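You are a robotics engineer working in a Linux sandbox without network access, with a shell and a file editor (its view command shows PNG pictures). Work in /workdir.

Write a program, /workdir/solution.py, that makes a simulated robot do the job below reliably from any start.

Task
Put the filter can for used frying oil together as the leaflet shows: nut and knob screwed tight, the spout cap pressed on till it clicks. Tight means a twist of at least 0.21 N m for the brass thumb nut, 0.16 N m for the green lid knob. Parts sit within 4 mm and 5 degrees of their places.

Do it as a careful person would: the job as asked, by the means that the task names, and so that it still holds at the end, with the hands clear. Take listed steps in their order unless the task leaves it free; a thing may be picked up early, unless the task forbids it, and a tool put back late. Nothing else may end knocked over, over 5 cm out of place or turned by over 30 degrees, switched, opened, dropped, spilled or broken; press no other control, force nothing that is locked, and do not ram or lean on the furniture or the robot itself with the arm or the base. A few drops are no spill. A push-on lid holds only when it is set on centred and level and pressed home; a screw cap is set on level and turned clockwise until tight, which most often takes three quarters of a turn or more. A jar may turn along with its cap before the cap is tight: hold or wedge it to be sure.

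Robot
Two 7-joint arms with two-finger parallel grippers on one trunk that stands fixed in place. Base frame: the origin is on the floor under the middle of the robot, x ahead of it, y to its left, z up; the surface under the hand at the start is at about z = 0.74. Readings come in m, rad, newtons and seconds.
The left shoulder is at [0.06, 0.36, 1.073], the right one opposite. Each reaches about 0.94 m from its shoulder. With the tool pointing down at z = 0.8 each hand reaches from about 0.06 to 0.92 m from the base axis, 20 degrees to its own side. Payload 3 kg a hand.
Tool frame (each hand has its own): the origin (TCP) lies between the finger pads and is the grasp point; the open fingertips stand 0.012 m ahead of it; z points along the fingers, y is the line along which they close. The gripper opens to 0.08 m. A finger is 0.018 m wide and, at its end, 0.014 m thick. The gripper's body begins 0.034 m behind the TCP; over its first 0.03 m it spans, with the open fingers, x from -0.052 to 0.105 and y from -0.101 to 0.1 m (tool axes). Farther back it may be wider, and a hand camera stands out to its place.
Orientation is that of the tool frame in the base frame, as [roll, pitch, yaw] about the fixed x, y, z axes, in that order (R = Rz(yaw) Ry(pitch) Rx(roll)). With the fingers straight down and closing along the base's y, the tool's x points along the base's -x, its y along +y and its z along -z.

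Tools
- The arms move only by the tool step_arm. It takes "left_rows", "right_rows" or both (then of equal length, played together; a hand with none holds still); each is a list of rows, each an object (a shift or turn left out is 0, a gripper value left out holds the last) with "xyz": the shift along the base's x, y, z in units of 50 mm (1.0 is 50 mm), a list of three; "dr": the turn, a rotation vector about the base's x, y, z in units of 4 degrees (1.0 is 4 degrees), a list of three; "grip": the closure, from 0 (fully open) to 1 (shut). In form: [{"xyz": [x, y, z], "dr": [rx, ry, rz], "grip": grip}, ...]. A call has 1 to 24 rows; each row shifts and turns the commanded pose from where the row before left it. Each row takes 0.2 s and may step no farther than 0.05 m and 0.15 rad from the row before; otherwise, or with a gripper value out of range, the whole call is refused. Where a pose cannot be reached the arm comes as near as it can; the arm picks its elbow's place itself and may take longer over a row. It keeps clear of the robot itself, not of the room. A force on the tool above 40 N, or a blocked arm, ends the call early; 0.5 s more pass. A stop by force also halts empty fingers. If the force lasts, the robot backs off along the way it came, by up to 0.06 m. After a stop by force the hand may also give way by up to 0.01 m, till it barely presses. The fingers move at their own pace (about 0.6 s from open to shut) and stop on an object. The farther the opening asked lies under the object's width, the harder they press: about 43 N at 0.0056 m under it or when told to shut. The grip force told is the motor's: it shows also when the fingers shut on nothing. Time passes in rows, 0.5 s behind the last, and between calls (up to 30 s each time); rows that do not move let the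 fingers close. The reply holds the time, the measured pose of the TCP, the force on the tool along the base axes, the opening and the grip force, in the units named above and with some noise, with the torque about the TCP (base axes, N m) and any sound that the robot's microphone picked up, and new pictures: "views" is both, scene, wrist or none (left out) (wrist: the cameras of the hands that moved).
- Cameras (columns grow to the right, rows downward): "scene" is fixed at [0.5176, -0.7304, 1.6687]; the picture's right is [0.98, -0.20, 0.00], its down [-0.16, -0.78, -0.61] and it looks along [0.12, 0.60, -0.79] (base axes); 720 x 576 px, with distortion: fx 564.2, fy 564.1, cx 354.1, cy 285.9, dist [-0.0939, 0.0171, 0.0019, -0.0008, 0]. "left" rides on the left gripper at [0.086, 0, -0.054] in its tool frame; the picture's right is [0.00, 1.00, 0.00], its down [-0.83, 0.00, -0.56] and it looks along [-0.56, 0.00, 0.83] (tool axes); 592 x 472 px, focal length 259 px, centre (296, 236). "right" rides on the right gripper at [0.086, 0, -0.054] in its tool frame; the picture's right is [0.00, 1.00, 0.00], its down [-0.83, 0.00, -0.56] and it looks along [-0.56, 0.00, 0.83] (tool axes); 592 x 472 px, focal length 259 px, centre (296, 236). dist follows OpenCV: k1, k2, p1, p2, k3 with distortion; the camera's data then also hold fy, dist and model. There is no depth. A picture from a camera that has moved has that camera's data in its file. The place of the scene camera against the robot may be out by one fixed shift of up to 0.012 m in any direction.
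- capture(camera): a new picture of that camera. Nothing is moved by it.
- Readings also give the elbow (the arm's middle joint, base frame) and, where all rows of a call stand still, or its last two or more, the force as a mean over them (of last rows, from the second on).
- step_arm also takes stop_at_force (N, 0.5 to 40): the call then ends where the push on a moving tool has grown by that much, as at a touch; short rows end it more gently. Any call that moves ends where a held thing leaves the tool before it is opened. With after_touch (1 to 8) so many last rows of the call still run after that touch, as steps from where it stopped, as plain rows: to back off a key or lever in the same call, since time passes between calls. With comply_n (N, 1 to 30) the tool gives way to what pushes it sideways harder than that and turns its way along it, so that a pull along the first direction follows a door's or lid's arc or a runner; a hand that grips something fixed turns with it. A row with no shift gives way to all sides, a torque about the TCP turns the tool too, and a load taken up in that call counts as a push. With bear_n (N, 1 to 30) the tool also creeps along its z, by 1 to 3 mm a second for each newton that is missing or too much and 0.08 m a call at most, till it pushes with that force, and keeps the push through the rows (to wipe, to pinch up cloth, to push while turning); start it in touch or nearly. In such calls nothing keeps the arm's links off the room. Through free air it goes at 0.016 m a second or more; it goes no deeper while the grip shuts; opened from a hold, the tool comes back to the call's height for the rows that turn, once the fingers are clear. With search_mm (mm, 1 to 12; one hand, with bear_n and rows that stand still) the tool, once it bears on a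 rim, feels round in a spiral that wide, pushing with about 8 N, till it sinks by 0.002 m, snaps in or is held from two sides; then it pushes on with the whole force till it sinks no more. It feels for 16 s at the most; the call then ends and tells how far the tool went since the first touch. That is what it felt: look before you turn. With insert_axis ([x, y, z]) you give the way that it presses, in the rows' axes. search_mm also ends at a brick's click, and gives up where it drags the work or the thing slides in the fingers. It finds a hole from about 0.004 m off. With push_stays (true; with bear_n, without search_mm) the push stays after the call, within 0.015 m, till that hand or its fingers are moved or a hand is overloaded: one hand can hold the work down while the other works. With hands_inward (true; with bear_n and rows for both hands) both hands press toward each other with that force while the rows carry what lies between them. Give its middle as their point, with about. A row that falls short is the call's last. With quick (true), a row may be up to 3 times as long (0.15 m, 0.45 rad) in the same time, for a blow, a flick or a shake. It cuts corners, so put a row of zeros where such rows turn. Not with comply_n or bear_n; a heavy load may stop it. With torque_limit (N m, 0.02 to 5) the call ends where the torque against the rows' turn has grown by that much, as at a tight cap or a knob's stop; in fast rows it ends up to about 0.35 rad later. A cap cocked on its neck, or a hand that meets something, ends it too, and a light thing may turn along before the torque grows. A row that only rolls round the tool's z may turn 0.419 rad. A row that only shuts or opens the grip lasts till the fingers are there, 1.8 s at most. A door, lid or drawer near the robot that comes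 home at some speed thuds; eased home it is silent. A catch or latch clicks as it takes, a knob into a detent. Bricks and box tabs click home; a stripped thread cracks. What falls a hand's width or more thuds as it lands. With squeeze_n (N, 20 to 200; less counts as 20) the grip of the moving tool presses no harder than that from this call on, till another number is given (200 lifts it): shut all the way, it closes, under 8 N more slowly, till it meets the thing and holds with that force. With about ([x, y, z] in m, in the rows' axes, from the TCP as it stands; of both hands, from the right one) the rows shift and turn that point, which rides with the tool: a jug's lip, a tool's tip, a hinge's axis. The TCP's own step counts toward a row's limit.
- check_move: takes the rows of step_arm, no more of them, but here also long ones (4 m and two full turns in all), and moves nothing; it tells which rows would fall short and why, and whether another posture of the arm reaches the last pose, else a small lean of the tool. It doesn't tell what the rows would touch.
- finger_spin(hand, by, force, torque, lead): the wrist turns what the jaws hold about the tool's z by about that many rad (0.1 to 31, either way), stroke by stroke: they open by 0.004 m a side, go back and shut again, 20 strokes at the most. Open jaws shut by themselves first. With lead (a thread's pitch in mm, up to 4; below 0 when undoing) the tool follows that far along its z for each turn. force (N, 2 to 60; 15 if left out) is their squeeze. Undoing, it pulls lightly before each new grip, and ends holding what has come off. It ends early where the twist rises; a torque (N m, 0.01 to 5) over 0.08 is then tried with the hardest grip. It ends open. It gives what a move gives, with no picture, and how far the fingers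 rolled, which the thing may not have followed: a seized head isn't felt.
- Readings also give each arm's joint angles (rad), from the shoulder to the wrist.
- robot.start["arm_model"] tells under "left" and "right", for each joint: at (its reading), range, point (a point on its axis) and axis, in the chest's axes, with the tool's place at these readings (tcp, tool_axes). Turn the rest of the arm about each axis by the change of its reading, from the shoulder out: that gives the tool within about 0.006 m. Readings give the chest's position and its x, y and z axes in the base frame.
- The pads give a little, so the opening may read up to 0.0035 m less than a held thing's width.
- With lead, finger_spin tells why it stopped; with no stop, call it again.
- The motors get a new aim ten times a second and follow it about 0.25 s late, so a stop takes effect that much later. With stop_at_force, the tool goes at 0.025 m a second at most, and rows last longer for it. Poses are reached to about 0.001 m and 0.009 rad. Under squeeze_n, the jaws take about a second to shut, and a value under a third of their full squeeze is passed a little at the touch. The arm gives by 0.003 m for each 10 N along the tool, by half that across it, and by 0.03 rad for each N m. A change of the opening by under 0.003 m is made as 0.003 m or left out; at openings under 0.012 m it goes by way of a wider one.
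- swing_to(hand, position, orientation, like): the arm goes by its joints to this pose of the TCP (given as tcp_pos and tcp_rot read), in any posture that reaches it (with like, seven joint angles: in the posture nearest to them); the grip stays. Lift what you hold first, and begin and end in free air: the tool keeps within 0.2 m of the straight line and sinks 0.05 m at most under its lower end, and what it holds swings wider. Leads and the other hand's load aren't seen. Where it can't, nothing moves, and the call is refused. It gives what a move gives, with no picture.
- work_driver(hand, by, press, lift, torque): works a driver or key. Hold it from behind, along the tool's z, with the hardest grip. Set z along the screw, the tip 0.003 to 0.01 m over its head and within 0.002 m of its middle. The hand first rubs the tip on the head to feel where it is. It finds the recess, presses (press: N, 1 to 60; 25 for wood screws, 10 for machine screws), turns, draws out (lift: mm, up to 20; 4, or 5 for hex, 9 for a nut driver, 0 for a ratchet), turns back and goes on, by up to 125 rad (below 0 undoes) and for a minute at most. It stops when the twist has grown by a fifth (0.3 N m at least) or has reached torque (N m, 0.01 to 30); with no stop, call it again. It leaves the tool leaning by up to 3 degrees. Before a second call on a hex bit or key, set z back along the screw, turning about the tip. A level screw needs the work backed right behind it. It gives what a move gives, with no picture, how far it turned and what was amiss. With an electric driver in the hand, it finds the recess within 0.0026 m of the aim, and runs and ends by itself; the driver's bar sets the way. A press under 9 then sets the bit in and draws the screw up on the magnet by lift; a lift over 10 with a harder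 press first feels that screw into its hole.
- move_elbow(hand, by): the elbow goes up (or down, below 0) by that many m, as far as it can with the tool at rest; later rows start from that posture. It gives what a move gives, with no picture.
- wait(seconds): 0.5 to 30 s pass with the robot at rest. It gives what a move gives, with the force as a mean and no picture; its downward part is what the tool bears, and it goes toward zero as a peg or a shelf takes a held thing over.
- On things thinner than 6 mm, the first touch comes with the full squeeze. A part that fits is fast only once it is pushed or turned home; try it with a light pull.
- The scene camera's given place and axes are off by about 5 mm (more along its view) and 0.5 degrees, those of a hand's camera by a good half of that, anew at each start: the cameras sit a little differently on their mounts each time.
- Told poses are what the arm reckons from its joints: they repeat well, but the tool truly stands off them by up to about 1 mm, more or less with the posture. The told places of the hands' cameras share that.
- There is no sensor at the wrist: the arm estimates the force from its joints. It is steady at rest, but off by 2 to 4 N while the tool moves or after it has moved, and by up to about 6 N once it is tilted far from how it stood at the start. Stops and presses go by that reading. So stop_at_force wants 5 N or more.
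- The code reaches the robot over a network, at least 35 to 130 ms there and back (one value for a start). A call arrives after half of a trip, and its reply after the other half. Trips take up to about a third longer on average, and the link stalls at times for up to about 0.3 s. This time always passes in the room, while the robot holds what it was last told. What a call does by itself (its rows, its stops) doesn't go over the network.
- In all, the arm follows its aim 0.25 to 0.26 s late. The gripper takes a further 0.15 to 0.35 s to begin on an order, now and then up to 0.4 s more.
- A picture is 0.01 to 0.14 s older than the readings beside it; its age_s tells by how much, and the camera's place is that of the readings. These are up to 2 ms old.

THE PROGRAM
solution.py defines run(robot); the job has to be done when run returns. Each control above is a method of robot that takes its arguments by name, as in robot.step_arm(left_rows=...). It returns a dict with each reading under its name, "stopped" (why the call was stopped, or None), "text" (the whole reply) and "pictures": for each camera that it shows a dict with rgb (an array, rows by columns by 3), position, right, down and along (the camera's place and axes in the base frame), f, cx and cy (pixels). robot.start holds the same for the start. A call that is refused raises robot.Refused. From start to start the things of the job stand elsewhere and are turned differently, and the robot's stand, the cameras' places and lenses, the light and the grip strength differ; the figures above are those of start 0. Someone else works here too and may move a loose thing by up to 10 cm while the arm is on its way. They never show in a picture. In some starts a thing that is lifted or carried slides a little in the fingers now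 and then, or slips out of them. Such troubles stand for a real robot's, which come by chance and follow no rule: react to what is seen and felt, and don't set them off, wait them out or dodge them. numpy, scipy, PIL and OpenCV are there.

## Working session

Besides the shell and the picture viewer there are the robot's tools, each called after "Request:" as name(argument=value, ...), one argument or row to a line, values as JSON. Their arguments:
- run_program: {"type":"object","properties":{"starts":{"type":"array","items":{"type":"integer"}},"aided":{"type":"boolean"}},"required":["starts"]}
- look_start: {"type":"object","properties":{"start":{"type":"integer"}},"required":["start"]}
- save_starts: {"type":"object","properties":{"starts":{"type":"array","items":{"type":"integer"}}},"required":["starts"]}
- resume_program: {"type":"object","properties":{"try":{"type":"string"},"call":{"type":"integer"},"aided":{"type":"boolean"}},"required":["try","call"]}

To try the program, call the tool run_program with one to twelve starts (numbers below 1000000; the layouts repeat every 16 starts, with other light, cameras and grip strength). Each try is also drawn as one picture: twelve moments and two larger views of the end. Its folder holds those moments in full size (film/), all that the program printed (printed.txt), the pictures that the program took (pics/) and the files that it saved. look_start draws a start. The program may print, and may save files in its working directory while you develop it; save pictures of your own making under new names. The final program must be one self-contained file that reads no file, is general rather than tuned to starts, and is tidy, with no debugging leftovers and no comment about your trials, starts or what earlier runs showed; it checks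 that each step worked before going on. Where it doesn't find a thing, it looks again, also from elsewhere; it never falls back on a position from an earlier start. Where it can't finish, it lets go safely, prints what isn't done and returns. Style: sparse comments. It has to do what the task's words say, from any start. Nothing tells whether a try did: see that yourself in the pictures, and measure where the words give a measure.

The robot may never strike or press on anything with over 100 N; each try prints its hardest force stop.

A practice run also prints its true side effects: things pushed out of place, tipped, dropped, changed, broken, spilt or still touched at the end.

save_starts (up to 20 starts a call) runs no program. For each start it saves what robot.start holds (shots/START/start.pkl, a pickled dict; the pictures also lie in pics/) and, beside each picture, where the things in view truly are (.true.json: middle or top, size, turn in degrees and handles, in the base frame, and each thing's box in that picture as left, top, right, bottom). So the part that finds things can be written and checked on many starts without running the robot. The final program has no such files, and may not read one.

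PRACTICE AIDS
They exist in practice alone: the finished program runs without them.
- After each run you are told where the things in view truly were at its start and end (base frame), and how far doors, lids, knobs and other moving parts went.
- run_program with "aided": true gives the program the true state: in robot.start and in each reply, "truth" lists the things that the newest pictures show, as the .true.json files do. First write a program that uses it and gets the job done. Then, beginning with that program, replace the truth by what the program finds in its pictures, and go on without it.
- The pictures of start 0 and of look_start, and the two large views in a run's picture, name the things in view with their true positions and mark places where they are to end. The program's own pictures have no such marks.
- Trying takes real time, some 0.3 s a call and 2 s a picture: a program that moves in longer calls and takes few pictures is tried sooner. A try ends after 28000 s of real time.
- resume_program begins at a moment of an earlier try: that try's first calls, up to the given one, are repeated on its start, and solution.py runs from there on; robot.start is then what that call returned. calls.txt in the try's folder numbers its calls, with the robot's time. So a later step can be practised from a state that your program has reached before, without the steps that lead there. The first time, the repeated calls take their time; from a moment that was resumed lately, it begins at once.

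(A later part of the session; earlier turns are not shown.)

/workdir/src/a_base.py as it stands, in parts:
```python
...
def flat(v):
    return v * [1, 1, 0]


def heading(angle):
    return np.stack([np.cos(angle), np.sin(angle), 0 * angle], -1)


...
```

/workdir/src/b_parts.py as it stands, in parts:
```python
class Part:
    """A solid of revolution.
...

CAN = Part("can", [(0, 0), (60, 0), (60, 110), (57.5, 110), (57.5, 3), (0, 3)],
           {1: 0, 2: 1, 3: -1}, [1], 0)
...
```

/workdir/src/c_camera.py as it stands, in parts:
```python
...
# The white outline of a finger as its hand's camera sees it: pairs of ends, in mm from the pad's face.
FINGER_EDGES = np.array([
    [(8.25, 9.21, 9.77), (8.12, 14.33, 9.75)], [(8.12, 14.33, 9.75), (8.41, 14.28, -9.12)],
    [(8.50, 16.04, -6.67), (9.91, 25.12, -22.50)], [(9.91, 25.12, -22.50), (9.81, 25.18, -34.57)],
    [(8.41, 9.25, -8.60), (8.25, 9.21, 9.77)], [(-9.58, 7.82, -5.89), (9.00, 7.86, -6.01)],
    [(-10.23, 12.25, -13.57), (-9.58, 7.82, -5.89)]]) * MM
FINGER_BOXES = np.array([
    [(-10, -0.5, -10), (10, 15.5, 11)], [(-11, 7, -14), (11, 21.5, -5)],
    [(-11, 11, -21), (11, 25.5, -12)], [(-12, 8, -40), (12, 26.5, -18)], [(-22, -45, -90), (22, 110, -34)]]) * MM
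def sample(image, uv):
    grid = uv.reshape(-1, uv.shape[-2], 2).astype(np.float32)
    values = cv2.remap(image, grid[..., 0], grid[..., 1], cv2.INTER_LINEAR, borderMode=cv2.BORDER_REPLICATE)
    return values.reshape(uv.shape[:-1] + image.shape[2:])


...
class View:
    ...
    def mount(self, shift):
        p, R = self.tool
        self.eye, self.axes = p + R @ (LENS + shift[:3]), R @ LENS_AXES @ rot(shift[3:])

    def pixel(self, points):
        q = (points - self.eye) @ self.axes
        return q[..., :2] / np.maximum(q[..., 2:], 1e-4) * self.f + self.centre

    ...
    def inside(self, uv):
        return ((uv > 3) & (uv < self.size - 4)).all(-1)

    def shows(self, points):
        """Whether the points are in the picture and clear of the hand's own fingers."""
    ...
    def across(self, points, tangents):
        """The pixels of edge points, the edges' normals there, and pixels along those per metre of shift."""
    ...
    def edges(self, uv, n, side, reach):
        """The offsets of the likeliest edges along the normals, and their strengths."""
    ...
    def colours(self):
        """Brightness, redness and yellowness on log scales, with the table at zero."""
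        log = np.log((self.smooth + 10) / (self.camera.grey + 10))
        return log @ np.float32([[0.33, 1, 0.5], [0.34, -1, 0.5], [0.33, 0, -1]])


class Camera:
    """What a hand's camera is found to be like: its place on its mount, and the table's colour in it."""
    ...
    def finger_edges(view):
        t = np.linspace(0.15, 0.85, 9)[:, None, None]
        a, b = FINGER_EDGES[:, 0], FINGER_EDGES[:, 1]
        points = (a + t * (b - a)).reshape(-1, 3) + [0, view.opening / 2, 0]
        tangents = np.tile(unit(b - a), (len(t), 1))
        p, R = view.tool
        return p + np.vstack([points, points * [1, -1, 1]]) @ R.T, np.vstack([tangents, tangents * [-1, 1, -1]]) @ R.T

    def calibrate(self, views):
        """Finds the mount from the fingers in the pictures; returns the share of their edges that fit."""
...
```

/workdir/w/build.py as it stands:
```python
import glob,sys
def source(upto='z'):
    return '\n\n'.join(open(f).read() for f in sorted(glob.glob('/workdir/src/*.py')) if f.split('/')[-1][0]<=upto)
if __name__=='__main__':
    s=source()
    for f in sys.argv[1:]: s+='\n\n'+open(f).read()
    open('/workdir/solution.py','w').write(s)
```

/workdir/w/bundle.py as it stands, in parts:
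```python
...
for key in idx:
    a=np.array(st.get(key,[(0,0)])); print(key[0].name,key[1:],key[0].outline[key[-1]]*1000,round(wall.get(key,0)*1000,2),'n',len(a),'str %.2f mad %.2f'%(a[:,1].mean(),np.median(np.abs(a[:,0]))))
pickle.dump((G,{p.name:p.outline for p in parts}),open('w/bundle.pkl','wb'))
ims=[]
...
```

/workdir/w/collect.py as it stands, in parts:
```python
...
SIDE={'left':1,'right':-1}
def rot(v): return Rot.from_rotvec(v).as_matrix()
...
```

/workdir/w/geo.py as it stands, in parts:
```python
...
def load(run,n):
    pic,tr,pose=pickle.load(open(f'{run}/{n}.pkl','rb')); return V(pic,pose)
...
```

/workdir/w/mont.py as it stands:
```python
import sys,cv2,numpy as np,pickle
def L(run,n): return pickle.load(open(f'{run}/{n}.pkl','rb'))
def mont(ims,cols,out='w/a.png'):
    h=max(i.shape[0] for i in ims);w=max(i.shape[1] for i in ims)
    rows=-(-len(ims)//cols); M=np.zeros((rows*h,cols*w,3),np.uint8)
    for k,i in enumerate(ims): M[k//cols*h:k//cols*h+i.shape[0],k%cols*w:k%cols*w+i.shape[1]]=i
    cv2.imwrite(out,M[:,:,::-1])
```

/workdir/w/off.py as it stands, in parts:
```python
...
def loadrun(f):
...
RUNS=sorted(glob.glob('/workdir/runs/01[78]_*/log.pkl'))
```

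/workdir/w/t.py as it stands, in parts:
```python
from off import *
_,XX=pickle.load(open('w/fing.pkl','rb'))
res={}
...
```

```bash
cd /workdir; cat > w/fing2.py <<'E'
from off import *
from scipy.optimize import least_squares
_,XX=pickle.load(open('w/fing.pkl','rb')); G=pickle.load(open('w/bundle.pkl','rb'))[0]
S=[]
for f in RUNS:
    V,T,cams,q=loadrun(f); name=f.split('/')[-2]
    for h in SIDE:
        vs=[v for v in V['survey']+V['park'] if v.camera is cams[h]]
        for v in vs: v.smooth=v.smooth.astype(np.float32); 
        S.append([cams[h],vs,XX[name+h][:6].copy(),cams[h].shift.copy()])
    del V
G=G+np.mean([s[3]-s[2] for s in S],0)*[1,0,1,1,0,0]; U=np.array([1000]*3+[57.3]*3); print(G*U)
for s in S: s[2]+=G
RG=LENS_AXES@rot(G[3:])@LENS_AXES.T
FINGER_EDGES[:]=LENS+G[:3]+(FINGER_EDGES-LENS)@RG.T
for it in range(3):
    obs=[]
    for cam,vs,x,_ in S:
        for v in vs:
            v.mount(x); P,T=Camera.finger_edges(v); uv,n,sl=v.across(P,T); off,st=v.edges(uv,n,-np.ones(len(uv)),2)
            sl=sl@v.tool[1]; sl[63:,1]*=-1; ok=(st>.5)&v.inside(uv+[0,20])
            obs.append(np.c_[np.tile(np.arange(7),18),np.tile(np.repeat(np.linspace(.15,.85,9),7),2),sl,off][ok])
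    obs=np.vstack(obs)
    for e in range(7):
        o=obs[obs[:,0]==e]; J=np.c_[o[:,2:5]*(1-o[:,1:2]),o[:,2:5]*o[:,1:2]]
        d=least_squares(lambda d:np.r_[(J@d-o[:,5])/.25,d/.0003],np.zeros(6),x_scale=1e-3,loss='cauchy').x
        FINGER_EDGES[e]+=d.reshape(2,3); print(e,len(o),'mad %.2f'%np.median(np.abs(o[:,5])),end='; ')
    print()
print(np.round(FINGER_EDGES*1000,2).tolist())
D=[]
for cam,vs,x,_ in S:
    q=cam.calibrate([vs[0],vs[2]]); D.append(np.r_[(cam.shift-x)*U,q])
D=np.array(D); print(D.mean(0),D.std(0),D[:,6].min()); print(np.mean([s[0].shift for s in S],0)*U,np.std([s[0].shift for s in S],0)*U)
E
python w/fing2.py
```

```text
[ 0.72 -0.    0.78 -0.15 -0.    0.  ]
0 1200 mad 0.44; 1 1115 mad 0.33; 2 1153 mad 0.20; 3 562 mad 0.18; 4 1225 mad 0.31; 5 1254 mad 0.30; 6 1014 mad 0.22; 
0 1203 mad 0.32; 1 1126 mad 0.23; 2 1155 mad 0.18; 3 560 mad 0.17; 4 1217 mad 0.17; 5 1253 mad 0.16; 6 1014 mad 0.19; 
0 1198 mad 0.31; 1 1125 mad 0.23; 2 1155 mad 0.18; 3 561 mad 0.17; 4 1221 mad 0.17; 5 1253 mad 0.16; 6 1014 mad 0.19; 
[[[8.47, 9.2, 10.79], [8.18, 14.32, 10.9]], [[8.71, 14.42, 10.32], [9.08, 14.33, -8.55]], [[9.3, 15.99, -6.11], [10.52, 25.16, -21.91]], [[10.55, 25.14, -21.93], [10.51, 25.19, -34.0]], [[8.92, 9.23, -8.03], [8.88, 9.04, 10.34]], [[-8.99, 7.71, -5.46], [9.59, 7.81, -5.27]], [[-9.66, 12.23, -13.06], [-9.11, 7.81, -5.37]]]
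[-0.01  0.05 -0.04  0.02 -0.02  0.02  0.76] [0.11 0.11 0.26 0.13 0.05 0.03 0.04] 0.6507936507936508
[ 0.55  0.38  0.78 -0.15 -0.05  0.03] [2.22 1.69 3.37 0.24 0.16 0.18]
```

```bash
cd /workdir; ls runs/00[5-9]*/*.pkl runs/01[0-4]*/*.pkl runs/003*/*.pkl | tr '\n' ' '
```

```text
runs/003_start4/bowl_20.pkl runs/003_start4/bowl_34.pkl runs/003_start4/bowl_hi.pkl runs/003_start4/bowl_side.pkl runs/003_start4/bowl_top.pkl runs/003_start4/cart_hi.pkl runs/003_start4/cart_side.pkl runs/003_start4/knob_hi.pkl runs/003_start4/knob_side.pkl runs/003_start4/lid_hi.pkl runs/003_start4/lid_near.pkl runs/003_start4/lid_side.pkl runs/003_start4/sieve_hi.pkl runs/003_start4/sieve_side.pkl runs/003_start4/sieve_top.pkl runs/003_start4/spout_hi.pkl runs/003_start4/spout_hi2.pkl runs/003_start4/spout_side.pkl runs/005_start4/b0.pkl runs/005_start4/b1.pkl runs/005_start4/b2.pkl runs/005_start4/b3.pkl runs/005_start4/b4.pkl runs/005_start4/c0.pkl runs/005_start4/c1.pkl runs/005_start4/c2.pkl runs/005_start4/c3.pkl runs/005_start4/c4.pkl runs/005_start4/c5.pkl runs/005_start4/c6.pkl runs/005_start4/n0.pkl runs/005_start4/n1.pkl runs/005_start4/n2.pkl runs/005_start4/n3.pkl runs/006_start4/n4.pkl runs/010_start4/k0.pkl runs/010_start4/k1.pkl runs/010_start4/k2.pkl runs/010_start4/k3.pkl runs/010_start4/l1.pkl runs/010_start4/l2.pkl runs/010_start4/l3.pkl runs/010_start4/s0.pkl runs/010_start4/s00.pkl runs/010_start4/s1.pkl runs/010_start4/s2.pkl runs/010_start4/s3.pkl runs/011_start4/s0.pkl runs/011_start4/s1.pkl runs/011_start4/s2.pkl runs/012_start4/g0.pkl runs/012_start4/g1.pkl runs/012_start4/g2.pkl runs/012_start4/g3.pkl runs/012_start4/g4.pkl runs/012_start4/u0.pkl runs/012_start4/u1.pkl runs/012_start4/u2.pkl runs/012_start4/u3.pkl runs/012_start4/u4.pkl runs/013_start4/s1.pkl runs/013_start4/s2.pkl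 runs/013_start4/s3.pkl runs/013_start4/s4.pkl runs/014_start4/c0.pkl runs/014_start4/c1.pkl runs/014_start4/c2.pkl runs/014_start4/c3.pkl runs/014_start4/c4.pkl 
```

```bash
cd /workdir; cat > w/t.py <<'E'
import sys; sys.path.insert(0,'w')
from mont import *
ims=[]
for r,n in (('005','b2'),('005','b3'),('005','c2'),('005','c4'),('005','n1'),('005','n2'),('005','n3'),('006','n4'),('010','l1'),('010','l2'),('010','k1'),('010','k2'),('013','s2'),('014','c1'),('014','c2'),('014','c3')):
    im=L(f'runs/{r}_start4',n)[0]['rgb']; big=n[0] in 'bls'
    im=cv2.resize(im[0:472,60:532],(330,330),interpolation=cv2.INTER_AREA) if big else cv2.resize(im[170:410,176:416],(330,330),interpolation=cv2.INTER_CUBIC)
    im=np.ascontiguousarray(im[::-1,::-1]); cv2.putText(im,r+n,(5,15),0,.5,(255,0,0),2); ims.append(im)
mont(ims,4)
E
python w/t.py
```

```text
(no output)
```

View /workdir/w/a.png

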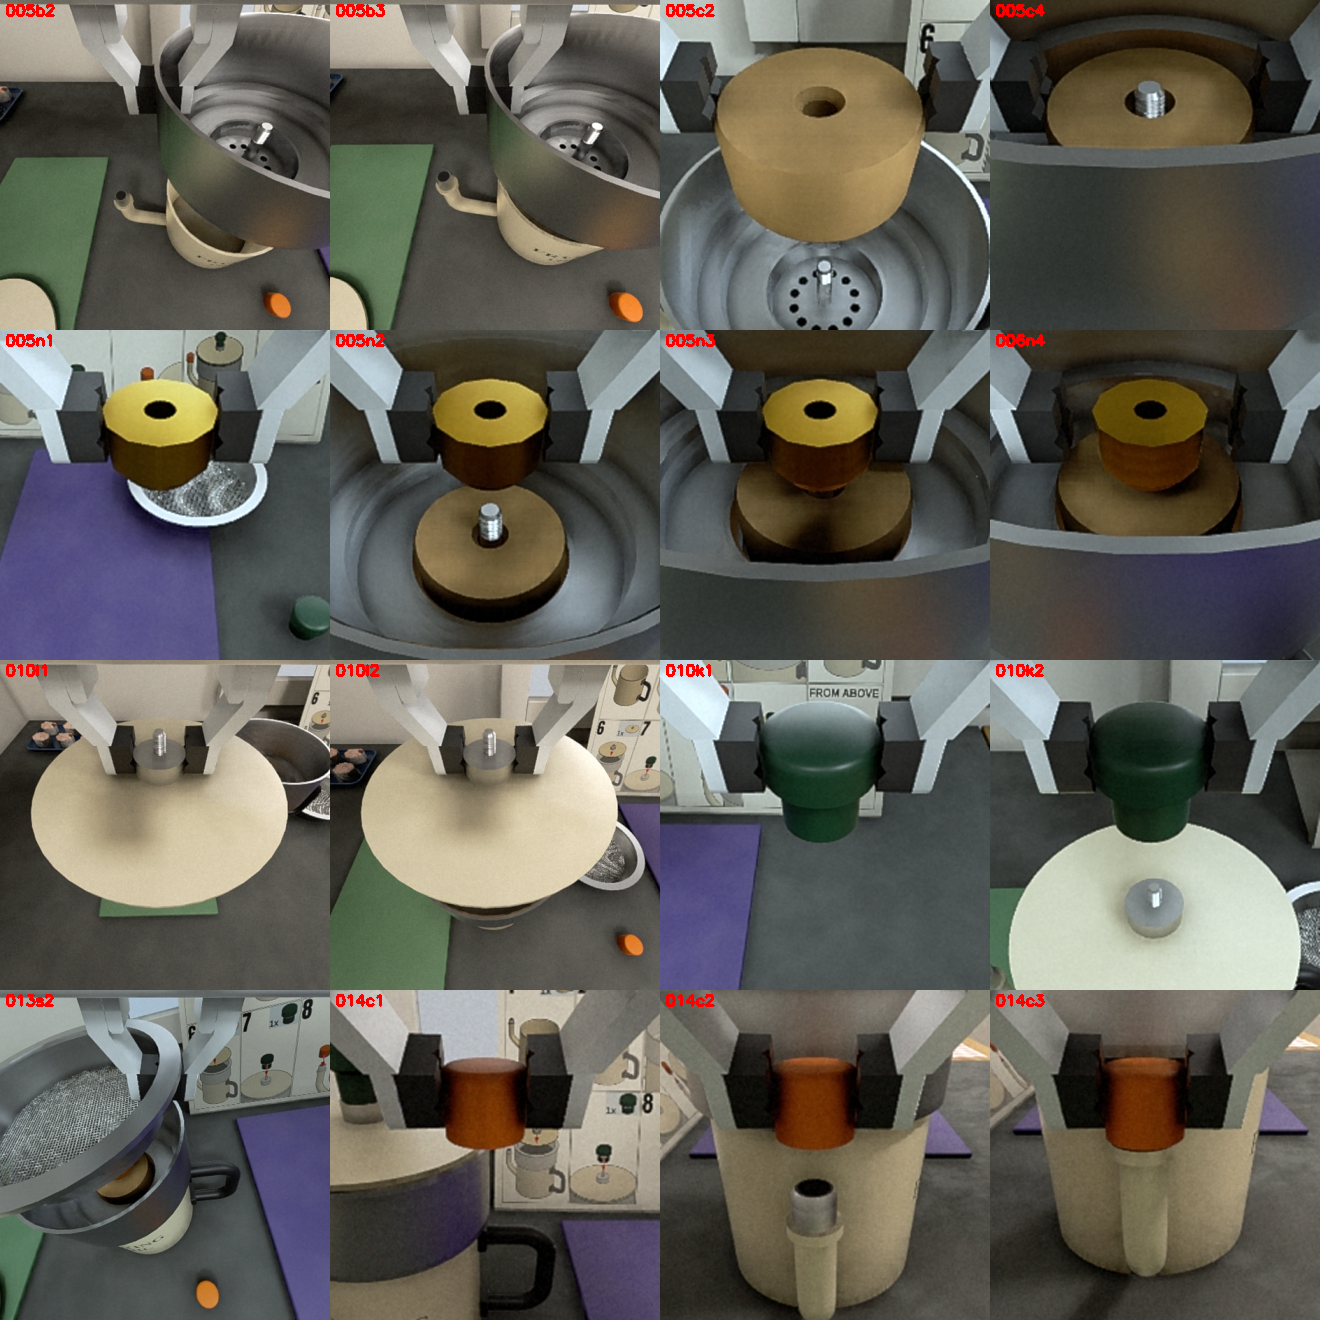

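```bash
cd /workdir; python - <<'E'
s=open('src/b_parts.py').read()
i=s.index('CAN = Part'); j=s.index('STEPS =')
s=s[:i]+'''CAN = Part("can", [(0, 0), (57, 0), (59.8, 2.5), (60.1, 110), (57.4, 110), (57.4, 3), (0, 3)],
           {2: 0, 3: 1, 4: -1}, [2], 0)
BOWL = Part("bowl", [(0, 0), (50, 0), (55, 28), (66, 33), (66.6, 80), (64.2, 80), (64, 35), (52, 30),
                     (31, 21), (31, 4), (3.3, 4), (3.3, 44.5), (0, 44.5)],
            {4: 1, 5: -1, 8: 0, 11: 0}, [], 80)
CARTRIDGE = Part("cartridge", [(4.5, 0), (26, 0), (29, 3.5), (29, 27), (28.1, 28), (6.1, 28), (4.5, 26)],
                 {2: 0, 4: 0, 5: 0}, [2], 84)
NUT = Part("nut", [(3.5, 0), (8, 0), (8, 5), (14.6, 5), (14.8, 18), (3.5, 18)],
           {1: 0, 3: 0, 4: 0, 5: 0}, [3], 112)
SIEVE = Part("sieve", [(0, 0), (55, 0), (62, 24.5), (70, 24.5), (70.2, 27), (59.7, 26.7), (54, 3), (0, 3)],
             {4: 0, 5: 0}, [], 136)
LID = Part("lid", [(56, 0), (58, 0), (58, 8), (68, 8), (68.2, 11), (12.9, 17), (12.9, 26.6), (3, 26.6), (3, 37),
                   (0, 37), (0, 14), (56, 9)],
           {4: 0, 5: 0, 6: 0}, [5], 156)
KNOB = Part("knob", [(0, 0), (11.3, 0), (11.3, 15), (15.5, 15.5), (15.7, 27), (12, 29), (0, 30)],
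            {1: 0, 3: 0, 4: 0}, [1, 3], 182)
CAP = Part("cap", [(7.5, 0), (11, 0), (11, 17.2), (9, 18), (0, 18), (0, 16), (7.5, 16)],
           {0: 0, 1: 0, 2: 0}, [1], 96)
SPOUT = Part("spout", [(0, 0), (9.5, 0), (9.5, 5), (7.2, 5), (7.2, 17), (5, 17), (5, 7), (0, 7)],
             {2: 0, 3: 0, 4: 0, 5: 0}, [3], 91)
'''+s[j:]
open('src/b_parts.py','w').write(s)
s=open('src/c_camera.py').read()
i=s.index('FINGER_EDGES = '); j=s.index('FINGER_BOXES =')
s=s[:i]+'''FINGER_EDGES = np.array([
    [(8.47, 9.2, 10.79), (8.18, 14.32, 10.9)], [(8.71, 14.42, 10.32), (9.08, 14.33, -8.55)],
    [(9.3, 15.99, -6.11), (10.52, 25.16, -21.91)], [(10.55, 25.14, -21.93), (10.51, 25.19, -34.0)],
    [(8.92, 9.23, -8.03), (8.88, 9.04, 10.34)], [(-8.99, 7.71, -5.46), (9.59, 7.81, -5.27)],
    [(-9.66, 12.23, -13.06), (-9.11, 7.81, -5.37)]]) * MM
'''+s[j:]
s=s.replace("[(-10, -0.5, -10), (10, 15.5, 11)]","[(-10, -0.5, -9.5), (10, 15.5, 12)]")
open('src/c_camera.py','w').write(s)
E
cat > w/t.py <<'E'
from off import *
st={}; ims=[]
for f in RUNS:
    V,T,cams,q=loadrun(f); log=pickle.load(open(f,'rb'))
    B={t['name']:t for _,r in log for t in r['truth'] if 'board' in t['name']}
    for v in V['survey']:
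        c=v.colours()
        for part,t in T.items():
            m=vec(*t['centre']); a=heading(np.arange(16)*np.pi/8)
            P={'can':a*.03+UP*.055,'bowl':a*.045+UP*.04,'sieve':a*.065+UP*.013,'lid':a*.04-UP*.003,'cartridge':a*.018+UP*.014,'nut':a*.009+UP*.009,'knob':a*.008+UP*.012,'cap':a*.005+UP*.005}[part.name]+m
            if v.shows(P).all() and norm(flat(m-v.eye))<.42: st.setdefault(part.name,[]).append(np.median(sample(c,v.pixel(P)),0))
        for n,t in B.items():
            P=vec(*t['centre'])+np.array([(x,y,.004) for x in np.linspace(-.13,.13,9) for y in np.linspace(-.07,.07,5)]); P=P[v.shows(P)]
            if len(P)>25: st.setdefault(n,[]).append(np.median(sample(c,v.pixel(P)),0))
    if f.split('/')[-2] in ('018_start7','018_start15'): ims+=[v.rgb for v in V['survey']]
for k,v in st.items(): print(k,len(v),*np.percentile(v,[0,5,50,95,100],axis=0).T)
mont([cv2.resize(i[::-1,::-1],(395,315),interpolation=cv2.INTER_AREA) for i in ims],4)
E
python w/t.py
```

```text
can 40 [-0.26  0.04  0.36  0.57  0.63] [0.   0.01 0.09 0.11 0.11] [-0.01  0.02  0.23  0.29  0.29]
cartridge 25 [0.38 0.41 0.55 0.68 0.75] [0.05 0.1  0.17 0.24 0.25] [0.3  0.35 0.42 0.48 0.49]
lid 22 [0.51 0.55 0.79 0.87 0.89] [0.02 0.02 0.04 0.06 0.06] [0.04 0.05 0.1  0.15 0.15]
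nut 24 [-0.4  -0.3   0.03  0.35  0.45] [0.06 0.16 0.25 0.29 0.29] [0.67 1.09 1.31 1.61 1.62]
knob 27 [-0.28 -0.23 -0.12  0.09  0.12] [-0.39 -0.38 -0.28 -0.22 -0.19] [-0.04 -0.03 -0.01  0.01  0.01]
cap 31 [-0.16 -0.11  0.19  0.44  0.58] [0.33 0.34 0.48 0.59 0.63] [0.71 0.76 0.99 1.4  1.63]
purple drying board 37 [-0.02 -0.01  0.13  0.31  0.34] [0.07 0.08 0.12 0.13 0.14] [-0.43 -0.41 -0.35 -0.29 -0.23]
green drying board 35 [-0.13 -0.09  0.1   0.28  0.3 ] [-0.25 -0.25 -0.24 -0.21 -0.2 ] [0.06 0.06 0.09 0.12 0.13]
bowl 17 [-0.28 -0.22 -0.05  0.17  0.2 ] [-0.    0.01  0.01  0.02  0.03] [-0.04 -0.04 -0.02 -0.01 -0.  ]
sieve 25 [0.33 0.35 0.67 0.74 0.85] [-0.02 -0.02  0.01  0.02  0.03] [-0.08 -0.07 -0.02  0.02  0.03]
```

View /workdir/w/a.png

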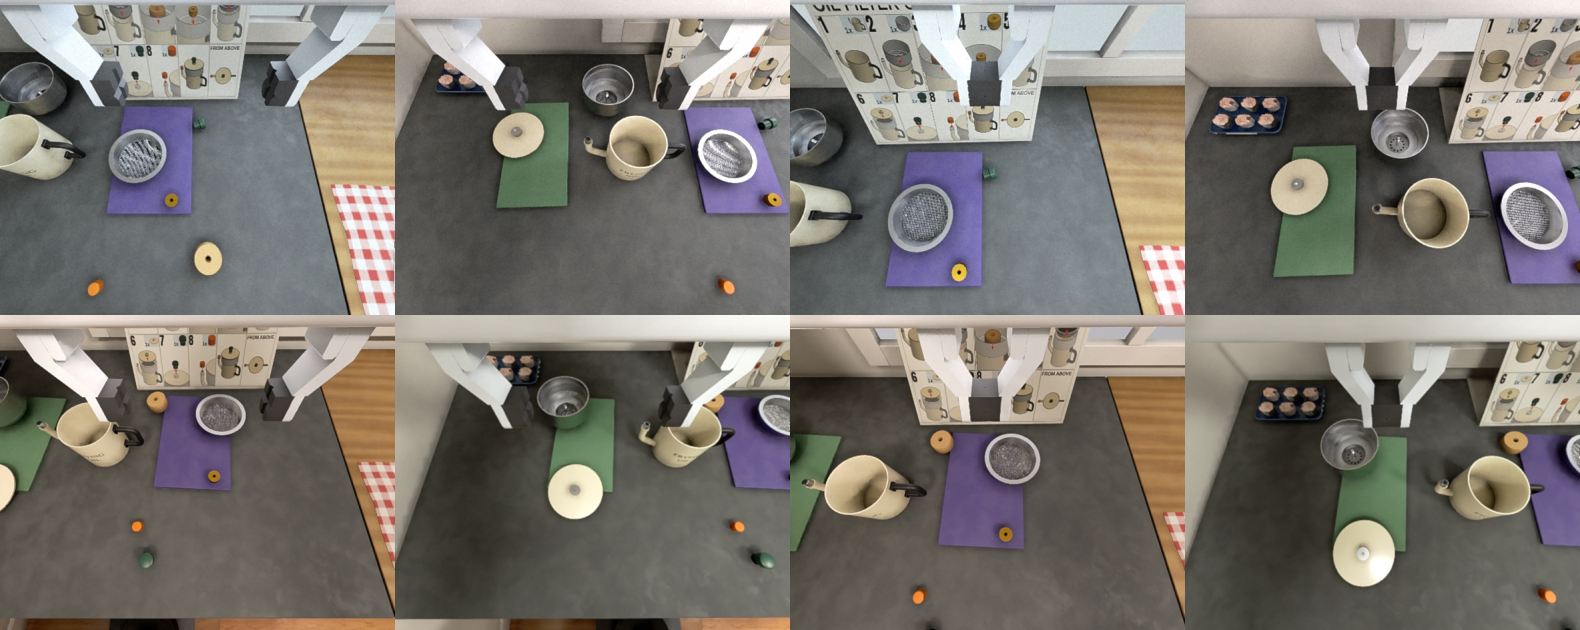

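```bash
cd /workdir; for r in 009 014; do echo "== $r"; sed -n '/^def run/,$p' runs/${r}_start4/solution.py; cut -c1-230 runs/${r}_start4/printed.txt | head -24; done; echo == 010; sed -n '/^def run/,$p' runs/010_start4/solution.py | tail -22; cut -c1-200 runs/010_start4/printed.txt | tail -16
```

```text
== 009
def run(robot):
    b = Bot(robot); h = 'right'
    b.grip(h, 0.04)
    p = A([0.6601, -0.0337, 0.876])
    for i in range(7):
        b.go(h, p, DOWN)
        b.go(h, p, rz(D(90)) @ DOWN)
        b.grip(h, 0)
        y0 = b.last['right_tcp_rot'][2]; T0 = b.last['right_ft_torque'][2]
        r = b.step(h, [dict()] * 3 + [dict(dr=[0, 0, -2.25])] * 20, bear_n=15, torque_limit=0.5)
        print(i, r['right_tcp_pos'], round(np.degrees(y0 - r['right_tcp_rot'][2]) % 360, 1), T0, r['right_ft_torque'][2], r['right_contact_force'], extra(r), yaws(b))
        st = r['stopped']
        r = b.grip(h, 0.04)
        print('   open', r['right_tcp_pos'], r['right_tcp_rot'], r['right_ft_torque'][2], r['right_contact_force'])
        p[2] -= 0.0004
        if st: break
0 [0.6611, -0.0335, 0.8737] 179.7 0.01 0.01 [-7.8, -2.3, 17.4] [] [(' can', -86.0, [0.66, -0.034, 0.795]), ('bowl', -112.0, [0.661, -0.033, 0.86]), (' nut', 105.0, [0.661, -0.033, 0.863])]
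   open [0.661, -0.0335, 0.8737] [3.136, -0.005, 1.58] 0.03 [-1.2, 1.3, 1.3]
off [-0.0002 -0.0005 -0.007 ]
1 [0.6603, -0.0317, 0.8734] 180.2 0.05 0.04 [-2.5, -0.2, 13.6] [] [(' can', -86.0, [0.66, -0.034, 0.795]), ('bowl', -112.0, [0.66, -0.032, 0.86]), (' nut', -74.0, [0.66, -0.032, 0.862])]
   open [0.6602, -0.0317, 0.8732] [3.14, -0.004, 1.572] 0.08 [-0.9, -0.4, 0.0]
off [-0.0014 -0.0018 -0.0079]
2 [0.6621, -0.0305, 0.8732] 180.0 -0.03 -0.14 [-0.4, 3.4, 14.7] [] [(' can', -86.0, [0.661, -0.034, 0.795]), ('bowl', -107.0, [0.662, -0.033, 0.86]), (' nut', 105.0, [0.662, -0.033, 0.862])]
   open [0.662, -0.0307, 0.8731] [3.133, -0.004, 1.567] -0.13 [-0.4, -1.2, 0.8]
off [-0.0025 -0.0029 -0.0087]
3 [0.6622, -0.0321, 0.8703] 179.7 -0.08 0.17 [-0.9, -1.0, 15.0] [] [(' can', -87.0, [0.661, -0.034, 0.795]), ('bowl', -71.0, [0.662, -0.034, 0.86]), (' nut', -43.0, [0.662, -0.034, 0.861])]
   open [0.662, -0.0321, 0.8702] [3.141, -0.002, 1.581] -0.1 [-1.9, -2.8, 0.2]
off [-0.0027 -0.0021 -0.0081]
4 [0.6623, -0.0316, 0.8701] 179.3 -0.05 0.33 [-1.2, 1.0, 13.9] [] [(' can', -89.0, [0.662, -0.033, 0.795]), ('bowl', 174.0, [0.662, -0.033, 0.86]), (' nut', -161.0, [0.662, -0.033, 0.861])]
   open [0.6622, -0.0316, 0.8701] [3.141, -0.002, 1.583] -0.01 [-0.1, -0.9, 0.5]
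off [-0.0018 -0.0021 -0.008 ]
5 [0.6618, -0.0322, 0.8702] 126.0 -0.17 0.0 [-2.4, -2.6, 3.1] ['stopped in row 18 (right hand): the torque grew by the amount asked; t'] [(' can', -89.0, [0.662, -0.033, 0.795]), ('bowl', 108.0, [0.663, -0.033, 0.86]), (' nut', 13
   open [0.6626, -0.0328, 0.87] [-3.142, 0.002, 2.517] -0.01 [-1.8, -1.5, -0.9]
== 014
def run(robot):
    b = Bot(robot); h = 'right'
    print(b.last['right_joint angles'], b.last['right_tcp_rot'])
    b.up(h, 0.06); b.go(h, [0.6, -0.2, 1.05], DOWN); b.go(h, [0.45, -0.4, 1.05], DOWN)
    h = 'left'
    R = ry(D(-20)) @ DOWN
    K, _ = b.T('cap'); b.go(h, K + [-0.05, 0, 0.25], R); b.go(h, K - R[:, 2] * 0.08, R); b.grip(h, 0.045)
    K, _ = b.T('cap'); b.snap(h, 'c0')
    b.go(h, K + [0, 0, 0.003] - R[:, 2] * 0.006, R, step=0.004, stop_at_force=6); b.say(h, 'down')
    b.grip(h, 0, 'grip'); b.up(h, 0.2); brief(b, 'cap'); b.snap(h, 'c1')
    C, t = b.T('cream'); a = D(t['yaw']); d = -A([np.cos(a), np.sin(a), 0]); S = C + d * 0.1068
    R2 = rz(a) @ R
    p, _ = b.pose(h)
    b.go(h, [0.5, 0.15, 1.0], R); b.go(h, [S[0], S[1] + 0.05, 0.95], R2)
    K, _ = b.T('cap'); p, _ = b.pose(h); print(K, p, S, b.last['left_joint angles'])
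    b.go(h, p + A([S[0], S[1], 0.875]) - K, R2, step=0.02); b.snap(h, 'c2'); brief(b, 'cap')
    h = 'right'
    Kn, _ = b.T('knob'); Rr = rz(D(90)) @ DOWN
    b.grip(h, 0)
    b.go(h, [Kn[0], Kn[1] - 0.1, 1.0], Rr); b.go(h, [Kn[0], Kn[1], 0.98], Rr); b.down(h, 0.03, 6, 'hold')
    b.step(h, [dict()] * 3, 'hold', bear_n=15, push_stays=True)
    h = 'left'
    b.call(h, 'wait', 'MARK', seconds=0.5)
    b.down(h, 0.03, 5, 'touch'); brief(b, 'cap', 'cream'); b.snap(h, 'c3')
    for k in range(8):
        b.step(h, [dict(xyz=[0, 0, -0.015])] * 2, 'press'); print(b.last['right_contact_force']); brief(b, 'cap')
        if b.last['left_contact_force'][2] > 28: break
    b.snap(h, 'c4'); print(b.last['text'])
[1.426, 1.349, -1.557, 1.529, 1.353, 1.564, 2.073] [3.14, -0.005, 0.968]
down t 499.7 [0.5617, -0.0993, 0.7571] F [-1.5, 0.1, -0.2] T [-0.23, -0.16, 0.19] op 0.045 0.0 ['stops so far: 2, the hardest at 53 N']
grip t 501.5 [0.5617, -0.0992, 0.7567] F [-1.1, 0.2, -0.3] T [-0.23, -0.13, 0.18] op 0.0211 35.8 ['stops so far: 2, the hardest at 53 N']
     spout cap [0.564, -0.099, 0.949] -159.0 0 [0.94, 0.958] 
[0.663 0.123 0.943] [0.6635 0.1253 0.9508] [0.663  0.0748 0.795 ] [0.176, 0.394, 0.145, 1.895, 0.389, 0.789, -1.529]
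     spout cap [0.663, 0.074, 0.874] 111.0 0 [0.865, 0.883] 
hold t 521.5 [0.666, -0.0309, 0.9647] F [-1.1, -0.5, 2.7] T [0.03, -0.04, -0.04] op 0.0 23.6 ['stops so far: 2, the hardest at 53 N', "stopped in row 11 (right hand): the force on the tool changed by as much as was asked; the comm
hold t 522.7 [0.6664, -0.0309, 0.9646] F [-5.6, -1.9, 14.9] T [-0.01, 0.12, -0.05] op 0.0 23.4 ['stops so far: 2, the hardest at 53 N']
MARK t 523.7 [0.663, 0.0771, 0.8819] F [-1.8, -1.5, -0.4] T [-0.06, -0.09, -0.02] op 0.0211 36.0 ['stops so far: 2, the hardest at 53 N']
touch t 527.5 [0.6634, 0.0771, 0.8538] F [-1.4, -1.2, 1.1] T [-0.03, -0.16, 0.34] op 0.0211 35.9 ['stops so far: 2, the hardest at 53 N', "stopped in row 15 (left hand): the force on the tool changed by as much as was asked; the c
     cream oil can [0.663, -0.032, 0.795] -90.0 0 [0.74, 0.85] 
     spout cap [0.663, 0.074, 0.846] 111.0 0 [0.837, 0.855] 
press t 528.5 [0.6632, 0.0771, 0.8537] F [-0.5, -2.1, 3.6] T [-0.05, -0.19, 0.35] op 0.0211 36.1 ['stops so far: 2, the hardest at 53 N']
[-3.7, -2.6, 15.4]
     spout cap [0.663, 0.074, 0.846] 111.0 0 [0.837, 0.855] 
press t 529.5 [0.6635, 0.0771, 0.8536] F [-2.9, -0.9, 6.1] T [-0.03, -0.14, 0.34] op 0.0211 35.9 ['stops so far: 2, the hardest at 53 N']
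[-3.2, -2.6, 15.2]
     spout cap [0.663, 0.074, 0.846] 111.0 0 [0.837, 0.855] 
press t 530.6 [0.6634, 0.0772, 0.8535] F [-2.4, -1.7, 9.4] T [-0.06, -0.13, 0.32] op 0.0211 36.0 ['stops so far: 2, the hardest at 53 N']
[-3.0, -2.4, 15.0]
     spout cap [0.663, 0.074, 0.846] 111.0 0 [0.837, 0.855] 
press t 531.6 [0.6639, 0.077, 0.8526] F [-3.6, -0.6, 9.1] T [0.02, -0.17, 0.41] op 0.0211 35.9 ['heard: snap', 'stops so far: 2, the hardest at 53 N']
[-2.5, -1.9, 14.4]
     spout cap [0.664, 0.074, 0.845] 111.0 0 [0.836, 0.854] 
== 010
    b.go(h, p + A([B[0] - S[0], B[1] - S[1], 0]), DOWN); b.snap(h, 's2')
    b.down(h, 0.06, 6, 'sieve set'); brief(b, 'sieve', 'bowl')
    b.grip(h, 0.03, 'open'); b.up(h, 0.08); brief(b, 'sieve', 'bowl'); b.snap(h, 's3')
    b.go(h, [0.5, -0.4, 1.0], DOWN)
    h = 'left'
    L, _ = b.T('can lid'); b.go(h, [L[0], L[1], 0.86], DOWN); b.grip(h, 0.045)
    L, _ = b.T('can lid'); b.go(h, [L[0], L[1], 0.80], DOWN)
    b.down(h, 0.03, 6, 'lid down'); b.up(h, 0.001)
    b.grip(h, 0, 'grip'); b.up(h, 0.2); brief(b, 'can lid'); b.snap(h, 'l1')
    B, _ = b.T('bowl'); S, t = b.T('can lid'); p, R = b.pose(h)
    b.go(h, p + A([B[0] - S[0], B[1] - S[1], 0]), DOWN); b.snap(h, 'l2')
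    b.down(h, 0.07, 6, 'lid set'); brief(b, 'sieve', 'bowl', 'can lid')
    b.grip(h, 0.045, 'open'); b.up(h, 0.06); brief(b, 'sieve', 'bowl', 'can lid'); b.snap(h, 'l3')
    b.go(h, [0.45, 0.35, 1.0], DOWN)
    h = 'right'
    K, _ = b.T('knob'); b.go(h, [K[0], K[1], 0.86], DOWN); b.grip(h, 0.055)
    K, _ = b.T('knob'); b.go(h, [K[0], K[1], 0.80], DOWN); b.snap(h, 'k0')
    b.down(h, 0.80 - 0.766, 6, 'knob down')
    b.grip(h, 0, 'grip'); b.up(h, 0.23); brief(b, 'knob'); b.snap(h, 'k1')
    B, _ = b.T('can lid'); S, t = b.T('knob'); p, R = b.pose(h)
    b.go(h, p + A([B[0] - S[0], B[1] - S[1], 0]), DOWN); b.snap(h, 'k2')
    b.down(h, 0.06, 6, 'knob set'); brief(b, 'knob', 'can lid'); b.snap(h, 'k3')
grip t 338.2 [0.5205, 0.2113, 0.7771] F [0.3, -1.6, 0.1] T [-0.09, 0.21, 0.23] op 0.0251 36.7 []
     oil can lid [0.519, 0.212, 0.967] 164.0 0 [0.948, 0.985] 
lid set t 347.6 [0.6432, 0.0776, 0.9221] F [-0.6, -1.1, 1.1] T [-0.1, -0.07, 0.18] op 0.0251 36.0 ["stopped in row 21 (left hand): the force on the tool changed by as much as was asked; the commanded 
     filter bowl [0.642, 0.078, 0.86] 109.0 0 [0.82, 0.9] 
     mesh sieve [0.698, -0.092, 0.753] -32.0 0 [0.74, 0.767] 
     oil can lid [0.642, 0.078, 0.911] 164.0 0 [0.893, 0.93] 
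open t 348.9 [0.6432, 0.0776, 0.922] F [-0.9, -1.1, 1.3] T [-0.12, -0.07, 0.17] op 0.045 0.1 []
     filter bowl [0.642, 0.078, 0.86] 109.0 0 [0.82, 0.9] 
     mesh sieve [0.698, -0.092, 0.753] -32.0 0 [0.74, 0.767] 
     oil can lid [0.642, 0.078, 0.911] 164.0 0 [0.893, 0.93] 
knob down t 360.6 [0.577, -0.4512, 0.7662] F [-0.5, -3.4, -0.1] T [0.35, -0.05, -0.04] op 0.0549 0.0 []
grip t 362.3 [0.577, -0.4511, 0.766] F [-0.5, -3.4, -0.3] T [0.36, -0.05, -0.04] op 0.0307 36.4 []
     green lid knob [0.578, -0.452, 0.985] 129.0 0 [0.97, 1.0] 
knob set t 374.5 [0.6414, 0.0782, 0.9485] F [-0.7, 0.5, 2.2] T [0.01, -0.06, -0.02] op 0.0307 36.0 ["stopped in row 22 (right hand): the force on the tool changed by as much as was asked; the commande
     oil can lid [0.642, 0.078, 0.911] 164.0 0 [0.893, 0.93] 
     green lid knob [0.642, 0.078, 0.937] 130.0 0 [0.922, 0.952] 
```

```bash
cd /workdir; for r in 012 013; do echo "== $r"; sed -n '/^def run/,$p' runs/${r}_start4/solution.py | head -32; cut -c1-150 runs/${r}_start4/printed.txt | head -30; done
```

```text
== 012
def run(robot):
    b = Bot(robot); h = 'right'
    b.go(h, [0.7, -0.3, 0.9], DOWN)
    # tilt, tip depth, radius of the jaws' middle at the tips
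    for k, (tilt, depth, r) in enumerate([(15, 21, 55.5), (15, 9, 62.5), (0, 4, 64.5), (25, 12, 61), (15, 14, 61)]):
        S, t = b.T('sieve'); top = t['foot_top_z'][1]
        out = A([0, 1., 0]); R = rx(D(-tilt)) @ DOWN
        tip = A([S[0], S[1], top]) + out * r / 1000 - [0, 0, depth / 1000]
        p = tip - R[:, 2] * 0.012
        b.go(h, p - R[:, 2] * 0.05, R); b.grip(h, 0.04)
        b.go(h, p, R, step=0.004, stop_at_force=6)
        b.grip(h, 0, f'--- {tilt} {depth} grip'); b.snap(h, f'g{k}')
        p, R = b.pose(h)
        b.go(h, p + [0, 0, 0.03], R, step=0.005); b.say(h, 'up'); brief(b, 'sieve')
        b.call(h, 'wait', 'wait', seconds=12); brief(b, 'sieve'); b.snap(h, f'u{k}')
        b.go(h, p, R, step=0.005); b.grip(h, 0.04); b.go(h, p - R[:, 2] * 0.05, R); brief(b, 'sieve')
stopped stopped in row 13 (right hand): the force on the tool changed by as much as was asked; the commanded pose now lies on the row's line, as far a
off [-0.0003      0.00079417  0.00320889]
--- 15 21 grip t 313.8 [0.7296, -0.3066, 0.7683] F [-2.2, -1.9, 0.7] T [0.38, -0.2, 0.1] op 0.0047 35.9 []
up t 315.8 [0.7296, -0.3068, 0.7987] F [1.1, 0.1, -0.6] T [0.02, 0.13, 0.0] op 0.0047 36.1 []
     mesh sieve [0.73, -0.367, 0.795] 3.0 2 [0.779, 0.81] 
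wait t 328.4 [0.7295, -0.3068, 0.7985] F [1.1, 0.0, -0.6] T [0.03, 0.13, 0.0] op 0.0047 35.9 []
     mesh sieve [0.73, -0.367, 0.795] 3.0 2 [0.779, 0.811] 
     mesh sieve [0.73, -0.365, 0.761] 3.0 0 [0.748, 0.775] 
--- 15 9 grip t 338.6 [0.7304, -0.2995, 0.7787] F [-0.7, -1.2, 2.7] T [0.17, 0.05, -0.15] op 0.0102 37.0 []
up t 340.6 [0.7304, -0.2994, 0.8085] F [0.8, -2.2, 0.9] T [0.23, 0.1, -0.12] op 0.009 35.9 []
     mesh sieve [0.731, -0.357, 0.772] 5.0 20 [0.734, 0.81] 
wait t 353.2 [0.7303, -0.2994, 0.8084] F [0.7, -2.3, 1.3] T [0.18, 0.09, -0.13] op 0.0087 36.2 []
     mesh sieve [0.731, -0.357, 0.772] 4.0 20 [0.734, 0.81] 
     mesh sieve [0.731, -0.364, 0.761] 5.0 0 [0.748, 0.775] 
--- 0 4 grip t 363.5 [0.731, -0.2992, 0.7842] F [-1.3, -2.0, 1.5] T [0.12, -0.13, -0.03] op 0.0099 35.5 []
up t 365.5 [0.7308, -0.2994, 0.8139] F [-0.2, -0.5, -0.6] T [0.16, 0.12, -0.05] op 0.0099 36.5 []
     mesh sieve [0.731, -0.364, 0.79] 5.0 1 [0.775, 0.805] 
wait t 378.2 [0.7309, -0.2994, 0.814] F [-0.3, -0.5, -0.5] T [0.15, 0.1, -0.06] op 0.0099 35.9 []
     mesh sieve [0.731, -0.363, 0.79] 5.0 1 [0.774, 0.805] 
     mesh sieve [0.731, -0.364, 0.761] 5.0 0 [0.748, 0.775] 
--- 25 12 grip t 389.0 [0.7315, -0.2983, 0.7744] F [0.3, -1.0, 2.3] T [0.11, 0.03, -0.07] op 0.0093 35.6 []
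up t 391.0 [0.731, -0.298, 0.8033] F [-0.7, -1.2, -0.9] T [0.12, -0.1, -0.14] op 0.0084 36.3 []
     mesh sieve [0.732, -0.358, 0.777] 6.0 13 [0.746, 0.807] 
wait t 403.6 [0.7308, -0.298, 0.8037] F [-1.0, -1.3, -0.3] T [0.13, -0.13, -0.1] op 0.0084 35.5 []
     mesh sieve [0.732, -0.358, 0.777] 6.0 14 [0.746, 0.808] 
     mesh sieve [0.733, -0.361, 0.761] 7.0 0 [0.748, 0.775] 
--- 15 14 grip t 414.2 [0.7328, -0.297, 0.773] F [-1.1, -2.1, 1.3] T [-0.03, -0.06, -0.1] op 0.0096 36.2 []
up t 416.3 [0.7331, -0.2966, 0.8025] F [-0.5, -0.2, 0.6] T [-0.05, -0.04, -0.13] op 0.0084 35.7 []
     mesh sieve [0.734, -0.353, 0.772] 7.0 20 [0.733, 0.81] 
wait t 428.9 [0.7332, -0.2967, 0.8029] F [-0.1, 0.8, 1.1] T [-0.25, -0.03, -0.08] op 0.0084 36.5 []
== 013
def run(robot):
    b = Bot(robot); h = 'right'
    b.go(h, [0.7, -0.3, 0.9], DOWN)
    tilt, depth, r = 12, 19, 55
    S, t = b.T('sieve'); top = t['foot_top_z'][1]
    out = A([0, -1., 0]); R = rx(D(tilt)) @ DOWN
    tip = A([S[0], S[1], top]) + out * r / 1000 - [0, 0, depth / 1000]
    p = tip - R[:, 2] * 0.012
    b.go(h, p - R[:, 2] * 0.05, R); b.grip(h, 0.036)
    b.go(h, p, R, step=0.004, stop_at_force=6)
    b.grip(h, 0, f'--- {tilt} {depth} grip')
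    b.up(h, 0.17); brief(b, 'sieve'); b.snap(h, 's1')
    B, _ = b.T('bowl'); S, t = b.T('sieve'); p, R = b.pose(h)
    b.go(h, p + A([B[0] - S[0], B[1] - S[1], 0]), R); b.snap(h, 's2'); brief(b, 'sieve', 'bowl')
    b.down(h, 0.05, 6, 'sieve set'); brief(b, 'sieve', 'bowl'); b.up(h, 0.001)
    b.grip(h, 0.036, 'open'); brief(b, 'sieve', 'bowl'); b.snap(h, 's3'); b.up(h, 0.08); brief(b, 'sieve', 'bowl'); b.snap(h, 's4')
    b.go(h, [0.5, -0.4, 1.0], DOWN)
    h = 'left'
    L, _ = b.T('can lid'); b.go(h, [L[0], L[1], 0.86], DOWN); b.grip(h, 0.045)
    L, _ = b.T('can lid'); b.go(h, [L[0], L[1], 0.80], DOWN)
    b.down(h, 0.03, 6, 'lid down'); b.up(h, 0.001)
    b.grip(h, 0, 'grip'); b.up(h, 0.2); brief(b, 'can lid')
    B, _ = b.T('bowl'); S, t = b.T('can lid'); p, R = b.pose(h)
    b.go(h, p + A([B[0] - S[0], B[1] - S[1], 0]), DOWN)
    b.down(h, 0.07, 6, 'lid set'); brief(b, 'sieve', 'bowl', 'can lid')
    b.grip(h, 0.045, 'open'); b.up(h, 0.06); brief(b, 'sieve', 'bowl', 'can lid')
    b.go(h, [0.45, 0.35, 1.0], DOWN)
    h = 'right'
    K, _ = b.T('knob'); b.go(h, [K[0], K[1], 0.86], DOWN); b.grip(h, 0.055)
    K, _ = b.T('knob'); b.go(h, [K[0], K[1], 0.80], DOWN)
    b.down(h, 0.80 - 0.764, 6, 'knob down')
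    b.grip(h, 0, 'grip'); b.up(h, 0.23); brief(b, 'knob')
--- 12 19 grip t 313.7 [0.7298, -0.423, 0.7674] F [-1.5, -2.2, 1.2] T [0.28, -0.07, -0.06] op 0.0043 35.9 []
     mesh sieve [0.729, -0.364, 0.932] 4.0 0 [0.918, 0.946] 
     filter bowl [0.663, -0.033, 0.86] 108.0 0 [0.82, 0.9] 
     mesh sieve [0.663, -0.034, 0.932] 4.0 0 [0.918, 0.946] 
sieve set t 322.3 [0.6639, -0.0928, 0.9141] F [-0.2, -1.7, 2.2] T [0.09, 0.03, 0.04] op 0.0043 35.5 ["stopped in row 14 (right hand): the force on the
     filter bowl [0.663, -0.033, 0.86] 108.0 0 [0.82, 0.9] 
     mesh sieve [0.663, -0.033, 0.908] 4.0 1 [0.894, 0.923] 
open t 324.2 [0.6638, -0.0927, 0.9147] F [-0.5, -1.6, 1.4] T [0.14, 0.01, 0.03] op 0.0363 0.1 []
     filter bowl [0.663, -0.033, 0.86] 108.0 0 [0.82, 0.9] 
     mesh sieve [0.663, -0.034, 0.889] 4.0 0 [0.876, 0.903] 
     filter bowl [0.663, -0.033, 0.86] 108.0 0 [0.82, 0.9] 
     mesh sieve [0.663, -0.034, 0.889] 4.0 0 [0.876, 0.903] 
lid down t 336.5 [0.5202, 0.2082, 0.7761] F [-0.9, -1.2, 1.2] T [-0.16, 0.04, 0.14] op 0.045 0.2 ["stopped in row 15 (left hand): the force on the too
grip t 338.9 [0.5205, 0.2082, 0.7773] F [-1.7, -0.9, 0.9] T [-0.21, 0.06, 0.01] op 0.0248 36.1 []
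     oil can lid [0.52, 0.208, 0.967] 164.0 0 [0.948, 0.985] 
lid set t 348.6 [0.6638, -0.0324, 0.9251] F [-1.0, -1.3, 1.3] T [-0.18, -0.12, 0.14] op 0.0251 36.2 ["stopped in row 20 (left hand): the force on the 
     filter bowl [0.663, -0.033, 0.86] 108.0 0 [0.82, 0.9] 
     mesh sieve [0.663, -0.033, 0.889] 4.0 0 [0.876, 0.903] 
     oil can lid [0.664, -0.032, 0.914] 164.0 0 [0.896, 0.933] 
open t 350.0 [0.6638, -0.0324, 0.9251] F [-1.2, -1.3, 1.3] T [-0.17, -0.11, 0.12] op 0.045 0.0 []
     filter bowl [0.663, -0.033, 0.86] 108.0 0 [0.82, 0.9] 
     mesh sieve [0.663, -0.033, 0.889] 4.0 0 [0.876, 0.903] 
     oil can lid [0.664, -0.032, 0.914] 164.0 0 [0.896, 0.933] 
knob down t 363.2 [0.5777, -0.4512, 0.7644] F [-0.4, -1.8, 0.6] T [0.21, -0.04, -0.04] op 0.0555 0.0 []
grip t 364.4 [0.5777, -0.4512, 0.7644] F [-0.3, -1.8, 0.6] T [0.22, -0.03, -0.04] op 0.0307 36.0 []
     green lid knob [0.577, -0.452, 0.985] 129.0 0 [0.969, 1.0] 
knob set t 374.9 [0.6641, -0.032, 0.9494] F [-0.6, -0.4, 1.8] T [0.1, 0.02, 0.0] op 0.0307 36.1 ["stopped in row 21 (right hand): the force on the too
     oil can lid [0.664, -0.032, 0.914] 164.0 0 [0.896, 0.933] 
     green lid knob [0.664, -0.032, 0.94] 129.0 0 [0.925, 0.955] 
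MARK t 376.1 [0.6641, -0.032, 0.9494] F [-0.6, -0.3, 1.6] T [0.1, 0.04, 0.0] op 0.0307 36.0 []
```

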